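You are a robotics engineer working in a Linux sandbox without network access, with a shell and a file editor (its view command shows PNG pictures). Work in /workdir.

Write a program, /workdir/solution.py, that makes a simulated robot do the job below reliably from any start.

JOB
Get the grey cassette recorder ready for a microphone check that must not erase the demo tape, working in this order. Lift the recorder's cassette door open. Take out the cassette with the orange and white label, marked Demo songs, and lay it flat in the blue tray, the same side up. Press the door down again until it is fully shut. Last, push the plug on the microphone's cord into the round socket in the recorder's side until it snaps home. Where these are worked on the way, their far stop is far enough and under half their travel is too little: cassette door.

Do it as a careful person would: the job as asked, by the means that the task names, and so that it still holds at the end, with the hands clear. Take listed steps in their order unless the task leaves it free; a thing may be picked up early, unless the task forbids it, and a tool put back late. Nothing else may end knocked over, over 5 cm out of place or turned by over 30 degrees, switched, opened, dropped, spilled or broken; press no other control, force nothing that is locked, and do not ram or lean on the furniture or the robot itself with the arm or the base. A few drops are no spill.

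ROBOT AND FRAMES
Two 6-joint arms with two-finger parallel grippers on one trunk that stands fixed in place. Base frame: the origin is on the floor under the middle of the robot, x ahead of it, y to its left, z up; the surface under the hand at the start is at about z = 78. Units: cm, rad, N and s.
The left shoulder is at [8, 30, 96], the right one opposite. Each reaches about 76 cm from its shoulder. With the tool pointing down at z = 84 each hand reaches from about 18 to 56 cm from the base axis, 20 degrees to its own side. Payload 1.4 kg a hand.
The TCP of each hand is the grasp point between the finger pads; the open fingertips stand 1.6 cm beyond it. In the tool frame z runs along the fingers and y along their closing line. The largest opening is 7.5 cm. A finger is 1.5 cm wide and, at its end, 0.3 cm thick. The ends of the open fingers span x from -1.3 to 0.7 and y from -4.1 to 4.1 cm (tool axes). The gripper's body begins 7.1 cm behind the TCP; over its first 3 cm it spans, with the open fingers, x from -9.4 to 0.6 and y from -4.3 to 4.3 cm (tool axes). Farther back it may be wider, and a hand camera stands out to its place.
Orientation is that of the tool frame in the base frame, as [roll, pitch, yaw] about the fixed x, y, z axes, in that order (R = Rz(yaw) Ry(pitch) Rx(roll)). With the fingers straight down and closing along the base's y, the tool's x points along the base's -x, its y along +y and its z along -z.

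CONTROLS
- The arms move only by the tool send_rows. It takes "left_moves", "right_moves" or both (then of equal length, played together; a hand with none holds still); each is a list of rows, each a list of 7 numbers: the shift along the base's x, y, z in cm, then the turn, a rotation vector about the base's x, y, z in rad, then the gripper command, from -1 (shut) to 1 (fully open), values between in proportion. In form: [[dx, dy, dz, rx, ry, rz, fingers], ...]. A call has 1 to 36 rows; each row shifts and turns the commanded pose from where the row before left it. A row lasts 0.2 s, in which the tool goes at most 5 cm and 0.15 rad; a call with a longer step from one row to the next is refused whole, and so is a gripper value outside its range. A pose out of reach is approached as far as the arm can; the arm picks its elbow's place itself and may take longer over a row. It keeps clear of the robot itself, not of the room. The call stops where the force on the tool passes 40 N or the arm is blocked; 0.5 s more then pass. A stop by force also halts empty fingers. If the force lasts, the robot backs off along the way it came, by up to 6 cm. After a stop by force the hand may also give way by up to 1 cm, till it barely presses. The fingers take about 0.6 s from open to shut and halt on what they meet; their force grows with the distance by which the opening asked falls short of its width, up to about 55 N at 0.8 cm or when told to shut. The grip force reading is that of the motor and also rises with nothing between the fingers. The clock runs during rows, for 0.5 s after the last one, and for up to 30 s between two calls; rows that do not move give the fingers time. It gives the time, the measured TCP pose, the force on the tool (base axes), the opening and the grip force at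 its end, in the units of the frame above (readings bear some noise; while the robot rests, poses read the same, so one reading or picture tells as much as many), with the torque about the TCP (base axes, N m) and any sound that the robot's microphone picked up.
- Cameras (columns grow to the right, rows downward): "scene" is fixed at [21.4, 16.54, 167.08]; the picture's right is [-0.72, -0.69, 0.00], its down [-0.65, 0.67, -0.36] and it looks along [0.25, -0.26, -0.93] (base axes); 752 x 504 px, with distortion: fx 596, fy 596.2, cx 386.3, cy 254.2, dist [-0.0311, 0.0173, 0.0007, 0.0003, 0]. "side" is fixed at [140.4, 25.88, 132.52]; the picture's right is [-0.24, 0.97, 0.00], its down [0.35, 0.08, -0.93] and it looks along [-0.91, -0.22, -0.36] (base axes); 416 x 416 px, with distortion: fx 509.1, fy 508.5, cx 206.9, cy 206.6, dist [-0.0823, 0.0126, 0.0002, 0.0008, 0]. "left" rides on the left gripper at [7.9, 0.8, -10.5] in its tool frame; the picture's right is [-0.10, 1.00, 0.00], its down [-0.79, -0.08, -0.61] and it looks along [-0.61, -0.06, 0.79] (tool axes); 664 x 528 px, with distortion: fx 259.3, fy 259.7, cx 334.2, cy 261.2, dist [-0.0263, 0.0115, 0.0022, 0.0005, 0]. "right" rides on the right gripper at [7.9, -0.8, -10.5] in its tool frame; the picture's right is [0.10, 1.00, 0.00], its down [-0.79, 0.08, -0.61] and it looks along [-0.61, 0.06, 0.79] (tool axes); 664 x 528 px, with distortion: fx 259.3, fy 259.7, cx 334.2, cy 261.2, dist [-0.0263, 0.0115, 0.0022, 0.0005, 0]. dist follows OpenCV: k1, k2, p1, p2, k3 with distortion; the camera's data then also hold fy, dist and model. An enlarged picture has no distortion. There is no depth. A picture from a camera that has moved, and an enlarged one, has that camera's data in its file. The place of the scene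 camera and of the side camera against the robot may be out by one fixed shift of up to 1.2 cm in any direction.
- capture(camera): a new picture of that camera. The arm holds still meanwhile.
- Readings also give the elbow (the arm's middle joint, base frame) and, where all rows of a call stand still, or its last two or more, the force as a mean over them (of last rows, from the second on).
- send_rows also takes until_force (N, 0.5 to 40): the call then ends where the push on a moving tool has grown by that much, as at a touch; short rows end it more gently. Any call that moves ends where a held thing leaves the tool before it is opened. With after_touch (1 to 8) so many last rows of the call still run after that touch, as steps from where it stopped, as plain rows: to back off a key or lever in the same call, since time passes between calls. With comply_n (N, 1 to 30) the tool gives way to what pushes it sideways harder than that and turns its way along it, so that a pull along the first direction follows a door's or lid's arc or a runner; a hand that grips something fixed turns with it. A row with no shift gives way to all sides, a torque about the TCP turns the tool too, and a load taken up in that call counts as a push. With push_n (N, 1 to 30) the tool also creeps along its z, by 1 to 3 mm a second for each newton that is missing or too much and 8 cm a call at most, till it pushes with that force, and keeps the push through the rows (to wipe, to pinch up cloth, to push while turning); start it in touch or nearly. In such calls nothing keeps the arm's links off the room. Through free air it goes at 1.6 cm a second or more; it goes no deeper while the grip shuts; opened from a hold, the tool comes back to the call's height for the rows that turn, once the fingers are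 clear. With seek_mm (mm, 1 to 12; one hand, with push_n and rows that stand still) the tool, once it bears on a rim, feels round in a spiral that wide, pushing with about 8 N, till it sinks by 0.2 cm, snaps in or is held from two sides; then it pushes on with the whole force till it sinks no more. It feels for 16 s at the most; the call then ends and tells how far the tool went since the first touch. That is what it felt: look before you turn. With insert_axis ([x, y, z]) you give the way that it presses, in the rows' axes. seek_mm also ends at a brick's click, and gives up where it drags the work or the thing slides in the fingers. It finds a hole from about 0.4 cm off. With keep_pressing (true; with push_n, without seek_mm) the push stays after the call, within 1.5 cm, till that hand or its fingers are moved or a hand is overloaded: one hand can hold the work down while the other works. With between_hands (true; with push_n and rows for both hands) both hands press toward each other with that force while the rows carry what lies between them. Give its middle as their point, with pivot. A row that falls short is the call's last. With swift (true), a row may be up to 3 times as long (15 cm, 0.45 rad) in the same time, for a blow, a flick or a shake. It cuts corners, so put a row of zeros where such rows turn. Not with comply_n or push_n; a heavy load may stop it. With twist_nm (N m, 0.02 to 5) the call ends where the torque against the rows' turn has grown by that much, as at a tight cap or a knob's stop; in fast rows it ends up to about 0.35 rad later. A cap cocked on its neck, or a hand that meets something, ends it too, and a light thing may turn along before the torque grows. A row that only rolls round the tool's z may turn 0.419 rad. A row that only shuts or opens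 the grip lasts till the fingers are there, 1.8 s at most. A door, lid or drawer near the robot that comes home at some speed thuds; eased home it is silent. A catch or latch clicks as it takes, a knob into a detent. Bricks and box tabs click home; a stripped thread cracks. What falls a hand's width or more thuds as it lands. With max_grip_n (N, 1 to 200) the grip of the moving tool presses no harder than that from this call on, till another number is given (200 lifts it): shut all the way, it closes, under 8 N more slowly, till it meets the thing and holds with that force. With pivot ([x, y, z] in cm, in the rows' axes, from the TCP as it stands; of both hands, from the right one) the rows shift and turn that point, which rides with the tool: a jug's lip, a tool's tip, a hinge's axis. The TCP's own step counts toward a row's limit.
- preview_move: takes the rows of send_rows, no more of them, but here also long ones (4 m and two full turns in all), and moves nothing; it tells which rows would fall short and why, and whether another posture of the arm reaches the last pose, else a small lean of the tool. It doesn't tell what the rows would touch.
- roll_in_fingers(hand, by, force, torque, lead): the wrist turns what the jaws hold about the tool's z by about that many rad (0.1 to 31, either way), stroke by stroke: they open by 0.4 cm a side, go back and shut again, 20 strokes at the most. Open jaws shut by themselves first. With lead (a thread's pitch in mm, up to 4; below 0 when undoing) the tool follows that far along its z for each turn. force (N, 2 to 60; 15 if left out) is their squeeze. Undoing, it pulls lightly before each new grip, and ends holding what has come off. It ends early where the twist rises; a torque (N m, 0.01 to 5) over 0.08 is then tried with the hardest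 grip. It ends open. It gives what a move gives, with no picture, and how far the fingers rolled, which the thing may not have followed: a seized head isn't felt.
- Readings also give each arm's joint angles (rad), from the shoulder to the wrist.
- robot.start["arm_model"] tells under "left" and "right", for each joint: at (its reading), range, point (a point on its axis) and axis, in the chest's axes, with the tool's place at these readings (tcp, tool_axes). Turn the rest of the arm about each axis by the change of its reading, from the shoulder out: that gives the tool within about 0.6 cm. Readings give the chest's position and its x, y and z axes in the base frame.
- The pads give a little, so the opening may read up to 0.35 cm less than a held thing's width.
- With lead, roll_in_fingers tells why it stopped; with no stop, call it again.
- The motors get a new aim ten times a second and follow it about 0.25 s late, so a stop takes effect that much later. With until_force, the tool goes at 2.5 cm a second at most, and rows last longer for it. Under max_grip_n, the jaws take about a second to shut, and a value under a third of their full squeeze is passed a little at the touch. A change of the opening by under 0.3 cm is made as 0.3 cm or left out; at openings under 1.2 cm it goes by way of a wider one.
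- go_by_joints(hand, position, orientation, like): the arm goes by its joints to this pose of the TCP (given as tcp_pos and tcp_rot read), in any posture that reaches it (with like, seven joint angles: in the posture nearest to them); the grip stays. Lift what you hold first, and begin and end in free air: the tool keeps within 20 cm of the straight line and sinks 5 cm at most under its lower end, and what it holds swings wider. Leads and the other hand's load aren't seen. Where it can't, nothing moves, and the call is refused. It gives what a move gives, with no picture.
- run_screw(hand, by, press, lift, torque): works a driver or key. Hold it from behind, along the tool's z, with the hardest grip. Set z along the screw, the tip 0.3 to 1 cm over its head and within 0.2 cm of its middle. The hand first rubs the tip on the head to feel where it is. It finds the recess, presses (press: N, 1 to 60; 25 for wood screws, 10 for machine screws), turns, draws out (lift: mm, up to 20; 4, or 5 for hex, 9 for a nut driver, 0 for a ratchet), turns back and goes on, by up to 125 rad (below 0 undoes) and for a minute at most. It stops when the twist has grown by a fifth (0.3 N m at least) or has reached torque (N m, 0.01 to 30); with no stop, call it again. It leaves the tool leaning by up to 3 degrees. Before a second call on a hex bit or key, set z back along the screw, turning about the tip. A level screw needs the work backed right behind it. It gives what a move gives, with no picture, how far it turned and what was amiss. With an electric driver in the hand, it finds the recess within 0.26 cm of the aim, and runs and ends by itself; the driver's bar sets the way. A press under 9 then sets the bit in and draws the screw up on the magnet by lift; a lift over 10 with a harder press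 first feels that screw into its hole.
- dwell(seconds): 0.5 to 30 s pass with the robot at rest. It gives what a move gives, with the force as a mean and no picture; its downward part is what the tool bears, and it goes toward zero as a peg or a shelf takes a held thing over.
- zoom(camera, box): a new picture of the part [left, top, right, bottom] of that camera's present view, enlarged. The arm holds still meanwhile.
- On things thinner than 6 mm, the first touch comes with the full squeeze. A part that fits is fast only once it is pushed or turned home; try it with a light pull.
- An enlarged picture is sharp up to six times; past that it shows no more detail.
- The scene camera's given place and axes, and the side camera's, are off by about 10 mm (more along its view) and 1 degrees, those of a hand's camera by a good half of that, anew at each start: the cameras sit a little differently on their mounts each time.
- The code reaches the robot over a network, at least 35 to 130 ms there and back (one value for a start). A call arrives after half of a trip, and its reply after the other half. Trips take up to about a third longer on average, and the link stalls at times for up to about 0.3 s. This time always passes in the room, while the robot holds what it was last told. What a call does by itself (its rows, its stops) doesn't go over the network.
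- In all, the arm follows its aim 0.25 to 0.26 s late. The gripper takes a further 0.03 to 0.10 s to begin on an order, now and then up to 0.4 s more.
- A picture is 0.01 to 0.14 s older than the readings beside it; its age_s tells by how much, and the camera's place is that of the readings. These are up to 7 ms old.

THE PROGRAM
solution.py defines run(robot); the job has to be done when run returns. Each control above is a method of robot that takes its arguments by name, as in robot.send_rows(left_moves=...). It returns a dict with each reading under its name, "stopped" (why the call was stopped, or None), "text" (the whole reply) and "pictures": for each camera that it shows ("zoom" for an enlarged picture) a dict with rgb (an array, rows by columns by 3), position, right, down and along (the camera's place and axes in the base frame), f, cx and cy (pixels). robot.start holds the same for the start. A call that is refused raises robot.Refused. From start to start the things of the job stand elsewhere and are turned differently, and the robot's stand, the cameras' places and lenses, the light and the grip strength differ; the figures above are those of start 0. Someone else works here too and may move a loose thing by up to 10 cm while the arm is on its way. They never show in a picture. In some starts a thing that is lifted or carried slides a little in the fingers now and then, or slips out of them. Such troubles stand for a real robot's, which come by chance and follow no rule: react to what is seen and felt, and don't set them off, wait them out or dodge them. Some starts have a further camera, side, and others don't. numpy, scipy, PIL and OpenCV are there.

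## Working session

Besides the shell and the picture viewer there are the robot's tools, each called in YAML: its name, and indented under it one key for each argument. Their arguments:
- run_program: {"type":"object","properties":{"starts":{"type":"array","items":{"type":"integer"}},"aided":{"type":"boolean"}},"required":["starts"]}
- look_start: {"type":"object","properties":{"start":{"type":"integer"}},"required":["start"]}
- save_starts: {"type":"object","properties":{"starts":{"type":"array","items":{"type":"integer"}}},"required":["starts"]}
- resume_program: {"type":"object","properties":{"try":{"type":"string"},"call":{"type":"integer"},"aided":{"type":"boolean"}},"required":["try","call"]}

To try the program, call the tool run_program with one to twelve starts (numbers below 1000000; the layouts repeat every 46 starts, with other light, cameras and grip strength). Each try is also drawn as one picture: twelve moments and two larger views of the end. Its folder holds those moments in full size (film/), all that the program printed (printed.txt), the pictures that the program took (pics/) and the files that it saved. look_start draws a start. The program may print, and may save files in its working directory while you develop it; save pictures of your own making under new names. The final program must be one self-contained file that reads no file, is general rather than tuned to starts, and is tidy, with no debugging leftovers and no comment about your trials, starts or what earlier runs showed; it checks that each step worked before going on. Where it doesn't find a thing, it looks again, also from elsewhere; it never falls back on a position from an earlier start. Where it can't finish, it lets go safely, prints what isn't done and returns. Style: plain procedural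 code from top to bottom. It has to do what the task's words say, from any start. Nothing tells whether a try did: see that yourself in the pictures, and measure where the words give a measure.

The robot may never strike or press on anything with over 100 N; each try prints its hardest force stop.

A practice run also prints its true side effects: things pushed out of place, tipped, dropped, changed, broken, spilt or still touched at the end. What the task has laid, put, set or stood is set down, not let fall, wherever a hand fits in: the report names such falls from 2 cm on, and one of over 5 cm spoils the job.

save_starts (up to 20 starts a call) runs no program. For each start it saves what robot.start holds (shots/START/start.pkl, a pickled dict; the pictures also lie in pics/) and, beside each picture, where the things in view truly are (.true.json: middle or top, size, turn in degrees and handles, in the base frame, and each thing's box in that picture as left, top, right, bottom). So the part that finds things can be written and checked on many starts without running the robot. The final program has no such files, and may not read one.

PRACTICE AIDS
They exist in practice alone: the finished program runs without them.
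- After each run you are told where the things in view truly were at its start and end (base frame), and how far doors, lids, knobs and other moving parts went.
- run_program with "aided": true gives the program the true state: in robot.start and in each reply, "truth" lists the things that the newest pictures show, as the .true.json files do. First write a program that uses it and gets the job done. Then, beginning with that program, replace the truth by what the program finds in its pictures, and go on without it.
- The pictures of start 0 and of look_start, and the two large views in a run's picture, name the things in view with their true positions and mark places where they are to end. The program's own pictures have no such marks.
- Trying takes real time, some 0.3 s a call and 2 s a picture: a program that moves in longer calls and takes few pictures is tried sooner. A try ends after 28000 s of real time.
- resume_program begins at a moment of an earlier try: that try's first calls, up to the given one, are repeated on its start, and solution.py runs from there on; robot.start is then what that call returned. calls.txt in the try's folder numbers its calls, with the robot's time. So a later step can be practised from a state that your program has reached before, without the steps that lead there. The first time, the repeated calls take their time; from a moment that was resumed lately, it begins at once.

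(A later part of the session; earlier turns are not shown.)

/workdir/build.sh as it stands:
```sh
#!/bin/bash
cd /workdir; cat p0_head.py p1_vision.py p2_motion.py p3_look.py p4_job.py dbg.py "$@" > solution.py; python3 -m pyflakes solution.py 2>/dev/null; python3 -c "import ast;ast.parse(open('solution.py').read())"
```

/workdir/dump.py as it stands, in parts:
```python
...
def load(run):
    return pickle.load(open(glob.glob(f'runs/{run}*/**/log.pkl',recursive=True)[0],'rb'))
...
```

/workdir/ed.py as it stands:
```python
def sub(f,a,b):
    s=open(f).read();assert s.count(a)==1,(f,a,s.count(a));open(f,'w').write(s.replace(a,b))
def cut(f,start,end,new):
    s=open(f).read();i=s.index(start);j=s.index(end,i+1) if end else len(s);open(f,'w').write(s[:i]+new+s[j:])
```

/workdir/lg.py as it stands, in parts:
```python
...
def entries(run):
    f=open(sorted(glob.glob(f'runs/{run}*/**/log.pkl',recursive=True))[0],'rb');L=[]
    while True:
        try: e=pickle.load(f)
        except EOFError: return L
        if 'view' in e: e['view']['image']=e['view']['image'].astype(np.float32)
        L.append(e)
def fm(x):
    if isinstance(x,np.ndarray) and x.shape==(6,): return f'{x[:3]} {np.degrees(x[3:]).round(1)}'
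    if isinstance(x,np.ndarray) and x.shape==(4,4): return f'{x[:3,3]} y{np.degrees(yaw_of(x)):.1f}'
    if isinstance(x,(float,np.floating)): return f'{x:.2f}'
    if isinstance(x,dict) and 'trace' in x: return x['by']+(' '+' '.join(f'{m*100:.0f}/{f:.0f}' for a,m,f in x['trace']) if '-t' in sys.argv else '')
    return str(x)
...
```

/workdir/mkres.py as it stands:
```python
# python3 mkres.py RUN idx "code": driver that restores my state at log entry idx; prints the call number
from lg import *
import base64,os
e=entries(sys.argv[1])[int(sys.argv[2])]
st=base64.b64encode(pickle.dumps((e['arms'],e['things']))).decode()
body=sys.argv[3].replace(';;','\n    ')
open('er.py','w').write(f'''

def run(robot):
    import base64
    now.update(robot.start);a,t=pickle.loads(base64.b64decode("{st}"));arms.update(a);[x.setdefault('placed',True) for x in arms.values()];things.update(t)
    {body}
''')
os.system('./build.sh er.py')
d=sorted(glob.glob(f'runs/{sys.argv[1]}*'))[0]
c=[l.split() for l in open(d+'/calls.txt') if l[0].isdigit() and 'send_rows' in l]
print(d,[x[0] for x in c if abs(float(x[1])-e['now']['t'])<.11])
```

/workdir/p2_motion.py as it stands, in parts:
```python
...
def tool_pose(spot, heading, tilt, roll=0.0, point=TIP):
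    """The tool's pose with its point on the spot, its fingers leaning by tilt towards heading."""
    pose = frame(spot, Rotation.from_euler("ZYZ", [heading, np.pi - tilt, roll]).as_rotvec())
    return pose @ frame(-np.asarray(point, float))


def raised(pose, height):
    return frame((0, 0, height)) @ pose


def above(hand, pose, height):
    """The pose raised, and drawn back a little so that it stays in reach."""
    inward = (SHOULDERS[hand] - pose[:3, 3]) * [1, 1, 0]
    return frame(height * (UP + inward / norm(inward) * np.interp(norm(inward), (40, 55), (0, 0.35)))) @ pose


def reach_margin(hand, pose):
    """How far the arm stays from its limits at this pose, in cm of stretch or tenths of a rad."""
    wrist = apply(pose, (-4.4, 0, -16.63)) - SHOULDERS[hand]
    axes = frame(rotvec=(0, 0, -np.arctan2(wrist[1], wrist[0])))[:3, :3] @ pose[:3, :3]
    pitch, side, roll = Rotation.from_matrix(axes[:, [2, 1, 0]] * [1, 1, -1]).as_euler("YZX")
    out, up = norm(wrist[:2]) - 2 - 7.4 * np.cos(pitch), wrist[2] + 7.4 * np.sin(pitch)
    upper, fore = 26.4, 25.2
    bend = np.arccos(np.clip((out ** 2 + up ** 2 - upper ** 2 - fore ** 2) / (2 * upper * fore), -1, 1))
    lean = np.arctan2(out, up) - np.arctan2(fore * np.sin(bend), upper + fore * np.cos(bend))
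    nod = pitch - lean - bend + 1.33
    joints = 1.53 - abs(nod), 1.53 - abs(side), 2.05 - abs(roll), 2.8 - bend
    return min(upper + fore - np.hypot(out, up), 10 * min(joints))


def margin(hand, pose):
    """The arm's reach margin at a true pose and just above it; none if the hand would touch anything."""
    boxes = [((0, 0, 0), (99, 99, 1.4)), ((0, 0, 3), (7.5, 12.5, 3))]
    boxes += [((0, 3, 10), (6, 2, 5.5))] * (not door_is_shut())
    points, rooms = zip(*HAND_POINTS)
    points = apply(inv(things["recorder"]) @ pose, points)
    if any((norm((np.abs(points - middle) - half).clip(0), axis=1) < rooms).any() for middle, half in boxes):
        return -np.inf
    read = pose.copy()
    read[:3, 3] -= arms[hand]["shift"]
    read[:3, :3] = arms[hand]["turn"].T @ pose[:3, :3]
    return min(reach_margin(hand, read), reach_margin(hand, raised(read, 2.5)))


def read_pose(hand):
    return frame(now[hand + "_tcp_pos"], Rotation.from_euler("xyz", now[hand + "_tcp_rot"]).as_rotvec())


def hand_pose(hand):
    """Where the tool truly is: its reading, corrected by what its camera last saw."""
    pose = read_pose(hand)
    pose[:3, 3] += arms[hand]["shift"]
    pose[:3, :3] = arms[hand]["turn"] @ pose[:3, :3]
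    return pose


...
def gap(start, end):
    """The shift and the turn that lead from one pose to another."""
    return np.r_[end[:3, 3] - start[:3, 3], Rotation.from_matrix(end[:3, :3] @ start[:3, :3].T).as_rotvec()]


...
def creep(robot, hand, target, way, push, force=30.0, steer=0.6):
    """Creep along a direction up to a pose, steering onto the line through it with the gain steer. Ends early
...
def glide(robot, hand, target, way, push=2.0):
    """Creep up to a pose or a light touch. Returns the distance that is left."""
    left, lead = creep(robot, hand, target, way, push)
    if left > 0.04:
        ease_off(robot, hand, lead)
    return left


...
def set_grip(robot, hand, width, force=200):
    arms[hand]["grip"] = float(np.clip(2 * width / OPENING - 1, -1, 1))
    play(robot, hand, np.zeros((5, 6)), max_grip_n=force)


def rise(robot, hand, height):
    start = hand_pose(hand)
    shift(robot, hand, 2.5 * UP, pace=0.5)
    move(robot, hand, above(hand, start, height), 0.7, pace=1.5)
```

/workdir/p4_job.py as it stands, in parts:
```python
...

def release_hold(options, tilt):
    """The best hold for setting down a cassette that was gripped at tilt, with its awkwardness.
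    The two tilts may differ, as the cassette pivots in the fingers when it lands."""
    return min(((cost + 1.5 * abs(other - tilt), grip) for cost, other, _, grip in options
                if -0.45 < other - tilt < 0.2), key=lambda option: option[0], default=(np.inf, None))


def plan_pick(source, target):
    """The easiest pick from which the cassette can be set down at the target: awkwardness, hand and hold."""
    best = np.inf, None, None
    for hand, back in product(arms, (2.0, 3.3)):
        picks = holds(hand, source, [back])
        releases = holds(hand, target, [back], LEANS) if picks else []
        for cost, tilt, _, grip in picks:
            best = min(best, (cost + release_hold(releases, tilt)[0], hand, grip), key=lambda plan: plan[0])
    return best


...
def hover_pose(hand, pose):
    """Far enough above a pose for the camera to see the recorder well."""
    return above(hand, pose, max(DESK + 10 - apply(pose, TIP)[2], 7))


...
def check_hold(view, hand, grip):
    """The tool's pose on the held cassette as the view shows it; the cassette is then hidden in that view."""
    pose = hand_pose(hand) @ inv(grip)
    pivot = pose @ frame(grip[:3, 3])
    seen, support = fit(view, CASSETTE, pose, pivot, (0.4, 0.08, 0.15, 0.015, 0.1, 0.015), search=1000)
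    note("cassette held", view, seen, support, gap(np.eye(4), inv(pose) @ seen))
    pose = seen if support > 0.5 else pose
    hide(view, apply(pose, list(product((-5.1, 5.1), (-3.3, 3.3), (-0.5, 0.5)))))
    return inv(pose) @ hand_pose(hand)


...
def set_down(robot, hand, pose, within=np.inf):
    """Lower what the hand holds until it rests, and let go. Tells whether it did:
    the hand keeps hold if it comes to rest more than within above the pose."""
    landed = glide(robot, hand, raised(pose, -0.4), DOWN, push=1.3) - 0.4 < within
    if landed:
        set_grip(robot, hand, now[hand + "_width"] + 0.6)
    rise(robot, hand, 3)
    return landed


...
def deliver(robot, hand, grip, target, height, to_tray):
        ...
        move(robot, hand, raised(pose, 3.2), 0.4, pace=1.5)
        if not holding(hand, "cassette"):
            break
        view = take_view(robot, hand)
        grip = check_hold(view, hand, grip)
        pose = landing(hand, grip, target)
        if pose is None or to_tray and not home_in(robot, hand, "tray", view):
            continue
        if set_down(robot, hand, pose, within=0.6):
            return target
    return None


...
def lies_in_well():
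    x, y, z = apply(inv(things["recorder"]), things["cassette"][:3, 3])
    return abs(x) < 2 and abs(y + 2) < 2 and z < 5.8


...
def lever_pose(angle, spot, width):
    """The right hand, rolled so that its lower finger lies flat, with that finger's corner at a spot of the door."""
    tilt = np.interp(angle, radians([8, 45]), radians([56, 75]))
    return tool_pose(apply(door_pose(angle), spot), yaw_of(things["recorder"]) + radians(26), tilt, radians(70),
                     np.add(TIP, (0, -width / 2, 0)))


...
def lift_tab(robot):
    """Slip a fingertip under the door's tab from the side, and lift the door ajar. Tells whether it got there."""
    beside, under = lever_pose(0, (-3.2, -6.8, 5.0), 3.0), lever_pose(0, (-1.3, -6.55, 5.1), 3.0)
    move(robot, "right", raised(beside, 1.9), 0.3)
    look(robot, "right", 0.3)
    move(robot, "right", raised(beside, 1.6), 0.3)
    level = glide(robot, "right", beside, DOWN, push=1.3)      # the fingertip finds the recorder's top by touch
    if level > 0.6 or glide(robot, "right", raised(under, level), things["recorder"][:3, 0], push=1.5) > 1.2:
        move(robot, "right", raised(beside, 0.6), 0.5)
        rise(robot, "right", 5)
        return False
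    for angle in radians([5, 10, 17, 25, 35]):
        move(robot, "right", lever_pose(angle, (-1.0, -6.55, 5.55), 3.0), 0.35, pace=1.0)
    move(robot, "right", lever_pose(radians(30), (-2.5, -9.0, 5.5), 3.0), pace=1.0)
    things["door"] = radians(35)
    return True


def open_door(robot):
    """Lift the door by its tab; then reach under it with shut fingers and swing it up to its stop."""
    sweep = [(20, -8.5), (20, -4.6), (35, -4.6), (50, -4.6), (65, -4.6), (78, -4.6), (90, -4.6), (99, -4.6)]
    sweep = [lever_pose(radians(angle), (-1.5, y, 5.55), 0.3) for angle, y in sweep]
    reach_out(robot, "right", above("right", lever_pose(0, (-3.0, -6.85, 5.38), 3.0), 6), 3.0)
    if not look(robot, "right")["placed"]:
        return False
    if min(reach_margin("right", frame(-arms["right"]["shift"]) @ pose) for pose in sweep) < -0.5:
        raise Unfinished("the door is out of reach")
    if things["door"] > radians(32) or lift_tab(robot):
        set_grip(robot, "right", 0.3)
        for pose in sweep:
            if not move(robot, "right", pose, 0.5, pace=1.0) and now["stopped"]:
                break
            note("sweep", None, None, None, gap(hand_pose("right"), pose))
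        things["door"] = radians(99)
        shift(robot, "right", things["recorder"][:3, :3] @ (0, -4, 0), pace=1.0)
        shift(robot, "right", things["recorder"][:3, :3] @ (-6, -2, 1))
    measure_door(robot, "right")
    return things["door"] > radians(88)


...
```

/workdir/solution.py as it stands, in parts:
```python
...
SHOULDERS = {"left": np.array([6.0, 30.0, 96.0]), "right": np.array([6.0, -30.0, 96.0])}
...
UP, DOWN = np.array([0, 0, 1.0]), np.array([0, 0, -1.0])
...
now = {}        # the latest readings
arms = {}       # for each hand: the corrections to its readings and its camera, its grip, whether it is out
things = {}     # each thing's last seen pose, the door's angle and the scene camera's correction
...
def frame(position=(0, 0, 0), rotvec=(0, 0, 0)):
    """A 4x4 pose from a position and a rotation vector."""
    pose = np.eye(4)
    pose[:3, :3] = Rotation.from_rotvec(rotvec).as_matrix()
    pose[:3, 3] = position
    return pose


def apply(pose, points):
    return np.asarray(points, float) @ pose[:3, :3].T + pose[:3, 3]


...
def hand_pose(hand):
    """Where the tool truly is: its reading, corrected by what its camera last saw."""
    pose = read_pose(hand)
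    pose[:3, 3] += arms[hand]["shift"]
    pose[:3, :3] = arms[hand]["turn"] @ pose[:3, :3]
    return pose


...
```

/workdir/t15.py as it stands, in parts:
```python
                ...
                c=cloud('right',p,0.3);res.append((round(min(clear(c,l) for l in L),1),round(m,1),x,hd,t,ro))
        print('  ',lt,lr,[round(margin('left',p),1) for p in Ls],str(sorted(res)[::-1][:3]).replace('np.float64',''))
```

View /workdir/v/d.png

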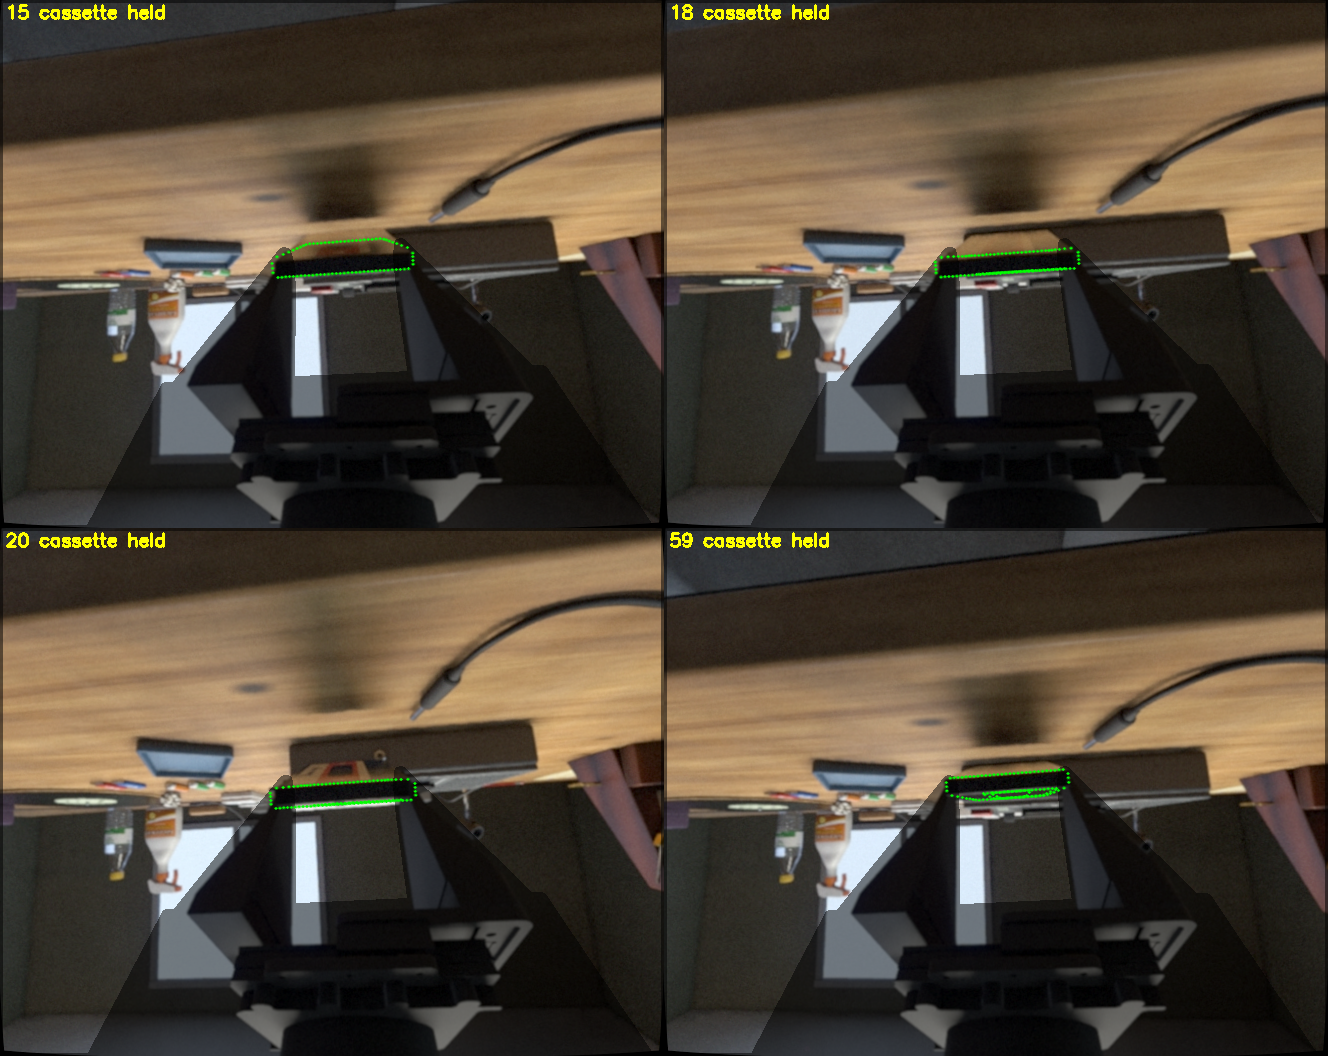

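```bash
cd /workdir
python3 lg.py 028_start20 38:50 -t | cut -c1-210; python3 lg.py 028_start20 57:73 | cut -c1-150; python3 lg.py 028_start20 124:128 -t | cut -c1-300; python3 lg.py 028_start19 143:147 | cut -c1-150
```

```text
38 t146.8 look right [67.76  7.74 77.32] y-0.7 0.65 [-0.5  -0.59  0.59] [-0.4 -1.5  0.3]  
39 t151.2 look right [67.77  6.92 77.89] y-0.5 0.60 [-0.18  0.15  0.1 ] [-0.  -0.1  0.1]  
40 t161.7 creep  [-0.19 -0.09 -0.15] [-0.4  1.  -0.1] [-0.84 -0.11 -1.6 ] [-1.2  2.3  0. ] glide/lift_tab 48/0 48/1 5/0 3/2 30/1 4/3 -3/3 -1/3 3/3 1/2 2/4 -2/3  
41 t168.7 creep  [-0.03 -0.05  0.03] [ 0.1 -0.7 -0.1] [ 0.62 -0.05  0.2 ] [ 0.4 -1.9 -0.5] glide/lift_tab 14/14 21/10 35/9 26/8 18/8 22/-2 14/20 14/17  
42 t173.5 MISS  right [-0.28  0.41  1.  ] [-0.5  1.3  0.2]  
43 t188.5 sweep  [0.09 0.04 0.07] [-0.2 -0.4 -0. ]  
44 t189.8 sweep  [-0.08  0.17  0.03] [ 0.1  0.4 -0.5]  
45 t192.3 sweep  [-0.08  0.06 -0.08] [ 0.1 -0.2  0.3]  
46 t193.3 sweep  [0.05 0.05 0.04] [ 0.5 -0.1 -0.1]  
47 t194.3 sweep  [ 0.13  0.04 -0.03] [-0.4  0.3 -0. ]  
48 t196.7 sweep  [-0.11 -0.15 -0.33] [-0.2  0.8  0.1]  
49 t198.4 sweep  [ 0.02 -0.08 -0.09] [ 0.1 -0.2 -0.2]  
57 t214.4 look right [67.08  7.14 78.47] y0.5 0.57 [ 0.23  0.14 -0.45] [-0.5 -0.7 -0.9]  
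58 t216.4 look right [67.64  7.12 77.98] y-0.4 0.59 [-0.06 -0.01  0.03] [-0.2 -0.1  0. ]  
59 t237.9 creep  [-0.08 -0.02 -0.08] [-0.4  0.4  0.1] [-1.83 -1.16 -3.06] [-3.2  6.   0.1] glide/lift_tab  
60 t246.0 creep  [-0.06 -0.05 -0.03] [-0.  -0.4 -0.3] [ 0.73 -0.24 -0.07] [ 0.3 -1.6 -0.5] glide/lift_tab  
61 t250.0 MISS  right [0.13 0.36 1.08] [ 0.1  0.  -0. ]  
62 t266.8 sweep  [ 0.07  0.09 -0.2 ] [-0.1  0.4 -0.2]  
63 t268.4 sweep  [-0.14  0.11  0.05] [-0.   0.2 -0.2]  
64 t270.8 sweep  [ 0.05 -0.01  0.29] [ 0.2 -0.7  0.4]  
65 t271.8 sweep  [ 0.09 -0.    0.15] [ 0.6 -0.4 -0. ]  
66 t272.7 sweep  [0.21 0.13 0.23] [ 0.  -0.1  0.1]  
67 t278.4 MISS  right [-0.55 -0.08 -1.36] [-0.6  0.5  0.2]  
68 t278.4 sweep  [-0.55 -0.08 -1.36] [-0.6  0.5  0.2]  
69 t283.3 MISS  right [-0.41 -1.08 -1.33] [ 0.  -0.6 -0.6]  
70 t283.3 sweep  [-0.41 -1.08 -1.33] [ 0.  -0.6 -0.6]  
71 t287.7 TEXT  stopped in row 1 (right hand): the arm was blocked (hand on something outside); the commanded pose is now the measured one ['stops so 
72 t290.4 look right [68.04  6.94 77.62] y-0.9 0.60 [-0.21 -0.2   0.44] [1.  0.8 0.6]  
124 t454.2 creep  [-0.31 -0.14 -1.73] [-0.6  1.2 -0.2] [-2.52 -1.63 -5.02] [-4.3  8.9 -0.7] hold_recorder/plug_in -21/2 45/1 47/1 5/1 47/2 69/2 1/2 -5/1 8/4 3/2 7/3 -2/3 0/3 2/2 -1/4 1/4 7/6 1/3 0/5 -4/4 7/6 -1/7 0/6 2/5  
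125 t457.7 TEXT  stopped in row 1 (right hand): the arm was blocked (hand on something outside); the commanded pose is now the measured one ['stops so far', 'stopped in row 1 (right hand)']  stopped in row 1 (right hand): the arm was blocked (hand on something outside); the commanded pose is now the
126 t457.7 creep  [-0.35 -0.25 -0.45] [-1.1  2.1 -0.2] [-1.05 -0.39 -0.44] [-1.4  3.1 -0.1] hold_recorder/plug_in 2/4 5/5 16/5 -28/2  stopped in row 1 (right hand): the arm was blocked (hand on something outside); the commanded pose is now the measured one
127 t457.7 pressing  [-0.36 -0.39 -0.18] [-1.6  3.3 -0.3] [-2.52 -1.63 -5.02] [-4.3  8.9 -0.7]  stopped in row 1 (right hand): the arm was blocked (hand on something outside); the commanded pose is now the measured one
143 t641.8 creep  [1.59 0.25 0.08] [ 0.3 -1.7  0.8] [4.1  0.28 0.04] [ 1.8 -9.7  4.4] push_plug_home/plug_in  
144 t661.9 look left [64.55  9.93 78.13] y0.2 0.61 [-0.09 -0.05 -0.16] [ 0.2 -0.2 -0.1]  
145 t661.9 plug home left [55.1   6.85 80.4 ] y0.3 0.16 [ 0.08 -0.02  0.  ] [-0.   0.   0.1]  
146 t666.7 recorder scene [64.51  9.89 77.99] y0.2 0.75  
```

```bash
cd /workdir; python3 - <<'E'
from ed import *
cut('p2_motion.py','def above(hand, pose, height):','def reach_margin(','''def above(hand, pose, height):
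    """The pose raised, and drawn back and leaned as far as it takes to stay in reach."""
    inward = (SHOULDERS[hand] - pose[:3, 3]) * [1, 1, 0]
    inward, least = inward / norm(inward), np.interp(norm(inward), (40, 55), (0, 0.35))
    options = []
    for ease in np.linspace(0, 1, 6):
        lean = frame(pose[:3, 3], 0.03 * ease * height * np.cross(UP, inward)) @ frame(-pose[:3, 3])
        options.append(frame(height * (UP + (least + 0.45 * ease) * inward)) @ lean @ pose)
    return max(options, key=lambda option: min(reach_margin(hand, option), 1.5))


''')
sub('p2_motion.py','''    """How far the arm stays from its limits at this pose, in cm of stretch or tenths of a rad."""
    wrist = apply(pose, (-4.4, 0, -16.63)) - SHOULDERS[hand]
''','''    """How far the arm stays from its limits at this true pose, in cm of stretch or tenths of a rad."""
    pose = frame(pose[:3, 3] - arms[hand]["shift"]) @ arms[hand]["turn"].T @ frame(-pose[:3, 3]) @ pose
    wrist = apply(pose, (-4.4, 0, -16.63)) - SHOULDERS[hand]
''')
cut('p2_motion.py','''    read = pose.copy()
''','def read_pose(','''    return min(reach_margin(hand, pose), reach_margin(hand, raised(pose, 2.5)))


''')
sub('p2_motion.py','''    pose[:3, :3] = arms[hand]["turn"] @ pose[:3, :3]
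    return pose
''','''    pose[:3, :3] = arms[hand]["turn"] @ pose[:3, :3]
    return pose
''')
sub('p2_motion.py','''    pose = frame(pose[:3, 3] - arms[hand]["shift"]) @ arms[hand]["turn"].T @ frame(-pose[:3, 3]) @ pose
    wrist = apply(pose, (-4.4, 0, -16.63)) - SHOULDERS[hand]
    axes = frame(rotvec=(0, 0, -np.arctan2(wrist[1], wrist[0])))[:3, :3] @ pose[:3, :3]
''','''    axes = arms[hand]["turn"].T @ pose[:3, :3]
    wrist = pose[:3, 3] - arms[hand]["shift"] + axes @ (-4.4, 0, -16.63) - SHOULDERS[hand]
    axes = frame(rotvec=(0, 0, -np.arctan2(wrist[1], wrist[0])))[:3, :3] @ axes
''')
sub('p4_job.py','reach_margin("right", frame(-arms["right"]["shift"]) @ pose) for pose in sweep','reach_margin("right", pose) for pose in sweep')
sub('p4_job.py','abs(y + 2) < 2 and z < 5.8','abs(y + 2) < 2 and z < 5.1')
# landing
cut('p4_job.py','def release_hold(','def plan_pick(','''def release_hold(options, tilt):
    """The best hold for setting down a cassette that was gripped at tilt, with its awkwardness.
    The two tilts may differ, as the cassette pivots in the fingers when it lands."""
    return min(((cost + 1.5 * abs(other - tilt), grip) for cost, other, _, grip in options),
               key=lambda option: option[0], default=(np.inf, None))


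''')
sub('p4_job.py','''    """Lower what the hand holds until it rests, and let go. Tells whether it did:
    the hand keeps hold if it comes to rest more than within above the pose."""
    landed = glide(robot, hand, raised(pose, -0.4), DOWN, push=1.3) - 0.4 < within
''','''    """Lower what the hand holds until it rests, and let go. Tells whether it did:
    the hand keeps hold if it comes to rest more than within above the pose."""
    height = glide(robot, hand, raised(pose, 0.5), DOWN, push=4.0) + 0.5     # firm enough to pivot it level
    if height < 0.6:
        height = glide(robot, hand, raised(pose, -0.4), DOWN, push=1.0) - 0.4
    landed = height < within
''')
sub('p4_job.py','''    landed = height < within
    if landed:
        set_grip(robot, hand, now[hand + "_width"] + 0.6)
    rise(robot, hand, 3)
    return landed
''','''    if height < within:
        set_grip(robot, hand, now[hand + "_width"] + 0.6)
    rise(robot, hand, 3)
    return height < within
''')
sub('p4_job.py','pose = seen if support > 0.5 else pose','pose = seen if support > 0.6 else pose')
sub('p4_job.py','set_down(robot, hand, pose, within=0.6)','set_down(robot, hand, pose, within=0.9)')
# door
sub('p4_job.py','''    for angle in radians([5, 10, 17, 25, 35]):
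''','''    creep(robot, "right", lever_pose(radians(7), (-1.2, -6.5, 5.55), 3.0), UP, push=5.0)     # until the catch gives
    for angle in radians([17, 25, 35]):
''')
sub('p4_job.py','''    sweep = [(20, -8.5), (20, -4.6), (35, -4.6), (50, -4.6), (65, -4.6), (78, -4.6), (90, -4.6), (99, -4.6)]
    sweep = [lever_pose(radians(angle), (-1.5, y, 5.55), 0.3) for angle, y in sweep]
''','''    sweep = [(20, -8.5), (20, -4.6), (35, -4.6), (50, -4.0), (65, -3.5), (78, -3.5), (90, -3.5), (99, -3.5)]
    sweep = [lever_pose(radians(angle), (-3.0, y, 5.55), 0.3) for angle, y in sweep]
''')
E
./build.sh; cat > t22.py <<'E'
from lg import *
import solution as S
for run,i in (('028_start20',57),('028_start19',85),('028_start15',19),('028_start18',10)):
    e=entries(run)[i];S.arms.update(e['arms']);S.things.update(e['things']);S.things['door']=0.
    sw=[(20, -8.5), (20, -4.6), (35, -4.6), (50, -4.0), (65, -3.5), (78, -3.5), (90, -3.5), (99, -3.5)]
    print(run,[round(S.reach_margin('right',S.lever_pose(radians(a),(-3,y,5.55),.3)),1) for a,y in sw],round(S.reach_margin('right',S.lever_pose(radians(90),(-1.5,-4.6,5.55),.3)),1),round(S.reach_margin('right',S.lever_pose(0,(-1.3,-6.5,5.1),3)),1))
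    print('  hold',[round(S.margin('right',S.things['recorder']@S.tool_pose((x,-4.3,6.),radians(50),t,radians(20))),1) for x in (.5,-2,-4) for t in radians([50,57,64])])
_,h,g=S.plan_pick(S.things['cassette'],frame((44,8,78.45)));p=S.things['cassette']@g
print(h,S.margin(h,p),S.reach_margin(h,raised(p,7)),S.reach_margin(h,S.hover_pose(h,p)),fm(gap(p,S.hover_pose(h,p))))
E
python3 t22.py | sed 's/np.float64//g'
```

```text
028_start20 [(6.6), (5.4), (7.0), (7.4), (6.7), (6.1), (5.5), (5.1)] 4.1 2.2
  hold [(-6.4), (-3.9), (-1.5), (-4.1), (-1.5), (0.8), (-2.2), (0.3), (2.7)]
028_start19 [(8.2), (7.9), (7.9), (7.9), (7.8), (7.8), (7.7), (7.7)] 7.7 7.3
  hold [(-0.9), (1.7), (3.9), (1.3), (3.9), (6.2), (3.1), (5.7), (8.0)]
028_start15 [(8.1), (7.7), (7.8), (7.2), (7.7), (7.7), (7.6), (7.6)] 7.7 7.9
  hold [(6.6), (9.3), (11.7), (8.7), (11.4), (11.3), (10.3), (12.8), (10.9)]
028_start18 [(6.9), (6.7), (6.9), (7.1), (7.0), (7.0), (6.9), (6.9)] 7.0 6.7
  hold [(2.1), (4.6), (6.8), (4.1), (6.7), (8.9), (5.7), (8.3), (10.5)]
left 0.8292173580448932 -0.6680889768997105 1.5389258642755266 [-2.37  0.59  7.  ] [0. 0. 0.]
```

```bash
cd /workdir; cat > t23.py <<'E'
from lg import *
import solution as S
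L=entries('028_start18')
for i in (10,11):
    e=L[i];n=e['now'];S.arms.update(e['arms']);S.things.update(e['things']);S.now.update(n)
    print(i,n['left_tcp_pos'],n['left_tcp_rot'],n['left_joint angles'],n['left_contact_force'],S.reach_margin('left',S.hand_pose('left')))
    print(n['text'][-300:] if i==11 else '')
s=pickle.load(open('shots/18/start.pkl','rb'));print([j['range'] for j in s['arm_model']['left']['joints']] if 'joints' in s['arm_model']['left'] else s['arm_model']['left'].keys())
print(e['arms']['left']['shift'],np.degrees(Rotation.from_matrix(e['arms']['left']['turn']).as_rotvec()))
e=L[10];S.arms.update(e['arms']);S.things.update(e['things'])
_,h,g=S.plan_pick(S.things['cassette'],frame((44,8,78.45)));p=S.things['cassette']@g;print(h,S.hover_pose(h,p).round(2),np.degrees(np.arccos(-g[2,2])))
E
python3 t23.py; grep -n "" runs/028_start18/calls.txt | sed -n 18,32p | tr '\n' ';'
```

```text
10 [34.57, 30.95, 94.48] [-3.124, 0.239, -3.13] [-0.042, 0.009, 0.0, 1.944, 0.951, 1.546, -0.03] [3.5, 0.4, 0.6] 5.789592392687057

11 [54.78, 14.8, 88.96] [-3.037, 0.82, 1.677] [0.12, 0.986, 0.0, 0.815, 1.25, 0.749, -1.351] [16.1, 0.3, 0.0] 2.0913849050282636
idth: 7.49
right_grasp_force: 0.0
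right_joint angles: [-0.194, 0.012, 0.0, 1.97, 0.937, 1.517, -0.15]
right_elbow: [8.31, -30.4, 122.4]
left joints allow a turn about the tool's z of: [0.698, -0.524]
chest position: [-0.01, -0.02, 96.0]
chest axes: [[1.0, 0.0, 0.0], [0.0, 1.0, 0.0], [0.0, 0.0, 1.0]]
dict_keys(['at', 'range', 'point', 'axis', 'slides', 'tcp', 'tool_axes'])
[ 0.27  2.66 -1.02] [ 2.11  3.06 -0.49]
left [[-0.03  1.    0.03 56.98]
 [ 0.71  0.04 -0.71 17.35]
 [-0.71  0.   -0.71 92.68]
 [ 0.    0.    0.    1.  ]] 45.00000000000001
18:18 21.5 s capture;19:19 24.9 s send_rows;20:20 24.9 s capture;21:21 26.9 s zoom;22:22 29.4 s send_rows;23:23 29.5 s capture;24:24 33.2 s send_rows;25:25 34.0 s send_rows;26:26 35.0 s send_rows;27:27 35.1 s capture;28:28 36.5 s zoom;29:29 37.8 s send_rows;30:30 41.2 s send_rows;31:31 45.0 s send_rows;32:32 45.1 s capture;
```

```bash
cd /workdir; python3 mkres.py 028_start18 10 "_,h,g=plan_pick(things['cassette'],frame((44,8,78.45)));;p=hover_pose(h,things['cassette']@g);;w=gap(hand_pose(h),p);;n=14;;print(robot.preview_move(left_moves=[[*map(float,w/n),1.0]]*n)['text'][:500]);;shift(robot,h,w);;show=lambda:print(gap(hand_pose(h),p).round(2),now['left_joint angles'],now['left_contact_force'],now['stopped']);;show();;shift(robot,h,(0,0,0));;show();;shift(robot,h,(0,0,0.5));;show();;shift(robot,h,(0,0,0.5));;show()"
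```

```text
runs/028_start18 ['22']
```

resume_program:
  try: "028_start18"
  call: 23

```text
start 18: the program ran to its end; ended at 36 s after 5 calls; force stops 1, the hardest at 40 N; side effects: none; picture: runs/029_start18/film.png
truly, at the start (base frame, cm): cassette door middle [59.0, 12.6, 83.8], turned to -0.0 degrees (shut 0.0, open 100.0); cassette tape middle [59.2, 12.0, 84.5], turned 92.0 degrees; blue battery tray middle [51.5, -16.4, 78.7], turned -110.0 degrees; microphone plug middle [42.2, 15.1, 78.6], turned -100.0 degrees; recorder microphone socket middle [51.5, 12.0, 80.4], turned -90.0 degrees; microphone cord middle [40.6, 34.4, 79.0]; cassette recorder middle [59.0, 15.0, 80.5], turned 0.0 degrees; recorder mains cord middle [65.9, 29.1, 81.5]; usb stick middle [65.6, -31.0, 78.4], turned 90.0 degrees; usb stick middle [65.6, -27.5, 78.4], turned 90.0 degrees; recorder record button middle [53.9, 4.4, 83.2], slid to -0.0 (shut 0.0, open 0.3); recorder play button middle [57.3, 4.4, 83.2], slid to -0.0 (shut 0.0, open 0.3); rechargeable battery middle [69.0, -22.0, 78.7], turned -180.0 degrees; rechargeable battery middle [69.0, -18.0, 78.7], turned -180.0 degrees; recorder rewind button middle [60.7, 4.4, 83.2], slid to -0.0 (shut 0.0, open 0.3); recorder volume knob middle [64.2, 7.0, 83.7], turned to 135.0 degrees (shut 0.0, open 270.0)
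truly, at the end (base frame, cm): cassette door middle [59.0, 12.6, 83.8], turned to -0.0 degrees (shut 0.0, open 100.0); cassette tape middle [59.2, 12.0, 84.5], turned 92.0 degrees; blue battery tray middle [51.5, -16.4, 78.7], turned -110.0 degrees; microphone plug middle [42.2, 15.1, 78.6], turned -100.0 degrees; recorder microphone socket middle [51.5, 12.0, 80.4], turned -90.0 degrees; cassette recorder middle [59.0, 15.0, 80.5], turned 0.0 degrees; recorder volume knob middle [64.2, 7.0, 83.7], turned to 135.0 degrees (shut 0.0, open 270.0); recorder play button middle [57.3, 4.4, 83.2], slid to -0.0 (shut 0.0, open 0.3); recorder rewind button middle [60.7, 4.4, 83.2], slid to -0.0 (shut 0.0, open 0.3); recorder record button middle [53.9, 4.4, 83.2], slid to -0.0 (shut 0.0, open 0.3); recorder stop button middle [64.1, 4.4, 83.2], slid to -0.0 (shut 0.0, open 0.3); recorder mains cord middle [65.9, 29.1, 81.5]; recorder mains plug middle [75.0, 25.0, 79.4], turned -180.0 degrees; microphone cord middle [40.6, 34.4, 79.0]; rechargeable battery middle [69.0, -15.0, 78.7], turned -180.0 degrees; cassette tape middle [84.5, -4.3, 78.4], turned -84.0 degrees
truly, parts that move: cassette door turns from 0 (shut) to 100 (open) degrees: -0 at the start, -0 to -0 on the way, -0 at the end; recorder record button slides from 0 (shut) to 3 (open) mm: -0 at the start, -0 to -0 on the way, -0 at the end; recorder play button slides from 0 (shut) to 3 (open) mm: -0 at the start, -0 to -0 on the way, -0 at the end; recorder rewind button slides from 0 (shut) to 3 (open) mm: -0 at the start, -0 to -0 on the way, -0 at the end; recorder volume knob turns from 0 (shut) to 270 (open) degrees: 135 at the start, 135 to 135 on the way, 135 at the end; tempo weight slides from 0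 (shut) to 85 (open) mm: 40 at the start, 40 to 40 on the way, 40 at the end; recorder stop button slides from 0 (shut) to 3 (open) mm: -0 at the start, -0 to -0 on the way, -0 at the end; metronome catch slides from 0 (shut) to 16 (open) mm: 15.9 at the start, 15.9 to 15.9 on the way, 15.9 at the end
every row is in reach
[-1.72 -0.08 -0.88  0.02  0.03  0.01] [0.113, 1.1, 0.0, 0.387, 1.408, 0.75, -1.346] [-9.0, 0.4, -2.3] None
[-3.48  0.07 -1.43  0.03  0.11  0.02] [0.112, 1.098, 0.0, 0.386, 1.328, 0.75, -1.347] [-10.3, -0.7, -4.4] None
[-3.91  0.14 -1.46  0.03  0.13  0.02] [0.112, 1.098, 0.0, 0.393, 1.302, 0.75, -1.347] [-11.5, -1.5, -5.0] None
[-3.07 -0.15  4.    0.02  0.01  0.01] [0.108, 1.161, 0.0, 0.463, 1.285, 0.75, -1.347] [-13.1, 0.4, -2.6] stopped in row 1 (left hand): the force on the tool passed its limit at 40 N (the readings are from after the stop); the commanded pose is now the measured one
```

```bash
cd /workdir
python3 mkres.py 028_start18 10 "_,h,g=plan_pick(things['cassette'],frame((44,8,78.45)));;p=hover_pose(h,things['cassette']@g);;show=lambda:print(gap(hand_pose(h),p).round(2),now['left_joint angles'][1:5],now['left_contact_force'],round(reach_margin(h,hand_pose(h)),1),now['stopped']);;shift(robot,h,gap(hand_pose(h),frame((-4,0,0))@p));;show();;for k in range(8): shift(robot,h,(0.7,0,0));show()"
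```

```text
runs/028_start18 ['22']
```

resume_program:
  try: "028_start18"
  call: 23

```text
start 18: the program ran to its end; ended at 40 s after 9 calls; force stops 2, the hardest at 40 N; side effects: none; picture: runs/030_start18/film.png
truly, at the start (base frame, cm): cassette door middle [59.0, 12.6, 83.8], turned to -0.0 degrees (shut 0.0, open 100.0); cassette tape middle [59.2, 12.0, 84.5], turned 92.0 degrees; blue battery tray middle [51.5, -16.4, 78.7], turned -110.0 degrees; microphone plug middle [42.2, 15.1, 78.6], turned -100.0 degrees; recorder microphone socket middle [51.5, 12.0, 80.4], turned -90.0 degrees; microphone cord middle [40.6, 34.4, 79.0]; cassette recorder middle [59.0, 15.0, 80.5], turned 0.0 degrees; recorder mains cord middle [65.9, 29.1, 81.5]; usb stick middle [65.6, -31.0, 78.4], turned 90.0 degrees; usb stick middle [65.6, -27.5, 78.4], turned 90.0 degrees; recorder record button middle [53.9, 4.4, 83.2], slid to -0.0 (shut 0.0, open 0.3); recorder play button middle [57.3, 4.4, 83.2], slid to -0.0 (shut 0.0, open 0.3); rechargeable battery middle [69.0, -22.0, 78.7], turned -180.0 degrees; rechargeable battery middle [69.0, -18.0, 78.7], turned -180.0 degrees; recorder rewind button middle [60.7, 4.4, 83.2], slid to -0.0 (shut 0.0, open 0.3); recorder volume knob middle [64.2, 7.0, 83.7], turned to 135.0 degrees (shut 0.0, open 270.0)
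truly, at the end (base frame, cm): cassette door middle [59.0, 12.6, 83.8], turned to -0.0 degrees (shut 0.0, open 100.0); cassette tape middle [59.2, 12.0, 84.5], turned 92.0 degrees; blue battery tray middle [51.5, -16.4, 78.7], turned -110.0 degrees; microphone plug middle [42.2, 15.1, 78.6], turned -100.0 degrees; recorder microphone socket middle [51.5, 12.0, 80.4], turned -90.0 degrees; cassette recorder middle [59.0, 15.0, 80.5], turned 0.0 degrees; recorder volume knob middle [64.2, 7.0, 83.7], turned to 135.0 degrees (shut 0.0, open 270.0); recorder play button middle [57.3, 4.4, 83.2], slid to -0.0 (shut 0.0, open 0.3); recorder rewind button middle [60.7, 4.4, 83.2], slid to -0.0 (shut 0.0, open 0.3); recorder record button middle [53.9, 4.4, 83.2], slid to -0.0 (shut 0.0, open 0.3); recorder stop button middle [64.1, 4.4, 83.2], slid to -0.0 (shut 0.0, open 0.3); recorder mains cord middle [65.9, 29.1, 81.5]; recorder mains plug middle [75.0, 25.0, 79.4], turned -180.0 degrees; microphone cord middle [40.6, 34.4, 79.0]; rechargeable battery middle [69.0, -15.0, 78.7], turned -180.0 degrees; cassette tape middle [84.5, -4.3, 78.4], turned -84.0 degrees
truly, parts that move: cassette door turns from 0 (shut) to 100 (open) degrees: -0 at the start, -0 to -0 on the way, -0 at the end; recorder record button slides from 0 (shut) to 3 (open) mm: -0 at the start, -0 to -0 on the way, -0 at the end; recorder play button slides from 0 (shut) to 3 (open) mm: -0 at the start, -0 to -0 on the way, -0 at the end; recorder rewind button slides from 0 (shut) to 3 (open) mm: -0 at the start, -0 to -0 on the way, -0 at the end; recorder volume knob turns from 0 (shut) to 270 (open) degrees: 135 at the start, 135 to 135 on the way, 135 at the end; recorder stop button slides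 from 0 (shut) to 3 (open) mm: -0 at the start, -0 to -0 on the way, -0 at the end
[ 4.14 -0.42 -0.39  0.01 -0.08  0.01] [0.789, 0.0, 0.97, 1.241] [-11.1, 0.2, -2.0] 2.9 None
[ 3.45 -0.28 -0.3   0.01 -0.08  0.01] [0.833, 0.0, 0.899, 1.272] [-8.6, 0.6, -2.0] 2.6 None
[ 2.78 -0.18 -0.39  0.01 -0.08  0.01] [0.878, 0.0, 0.813, 1.312] [-13.5, 0.7, -2.5] 2.0 None
[ 2.14 -0.21 -0.24  0.01 -0.08  0.01] [0.932, 0.0, 0.721, 1.356] [-10.8, -0.7, -2.9] 1.5 None
[ 0.9  -0.09 -0.24  0.01 -0.06  0.01] [1.002, 0.0, 0.59, 1.396] [-14.5, -0.9, -4.3] 0.8 None
[-3.2   0.32 -1.36  0.03  0.1   0.02] [1.107, 0.0, 0.368, 1.349] [-8.9, -1.2, -4.1] 0.1 None
[-3.43  0.31 -0.92  0.03  0.11  0.02] [1.094, 0.0, 0.412, 1.311] [-10.7, -2.1, -4.8] 0.2 None
[-3.74  0.36  1.92  0.03  0.08  0.02] [1.124, 0.0, 0.463, 1.257] [9.0, -0.5, -0.8] 0.3 stopped in row 1 (left hand): the force on the tool passed its limit at 40 N (the readings are from after the stop); the commanded pose is now the measured one
[-2.87  0.33  3.66  0.02  0.02  0.02] [1.154, 0.0, 0.463, 1.292] [-7.0, -0.3, -6.5] 0.3 stopped in row 1 (left hand): the force on the tool passed its limit at 40 N (the readings are from after the stop); the commanded pose is now the measured one
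```

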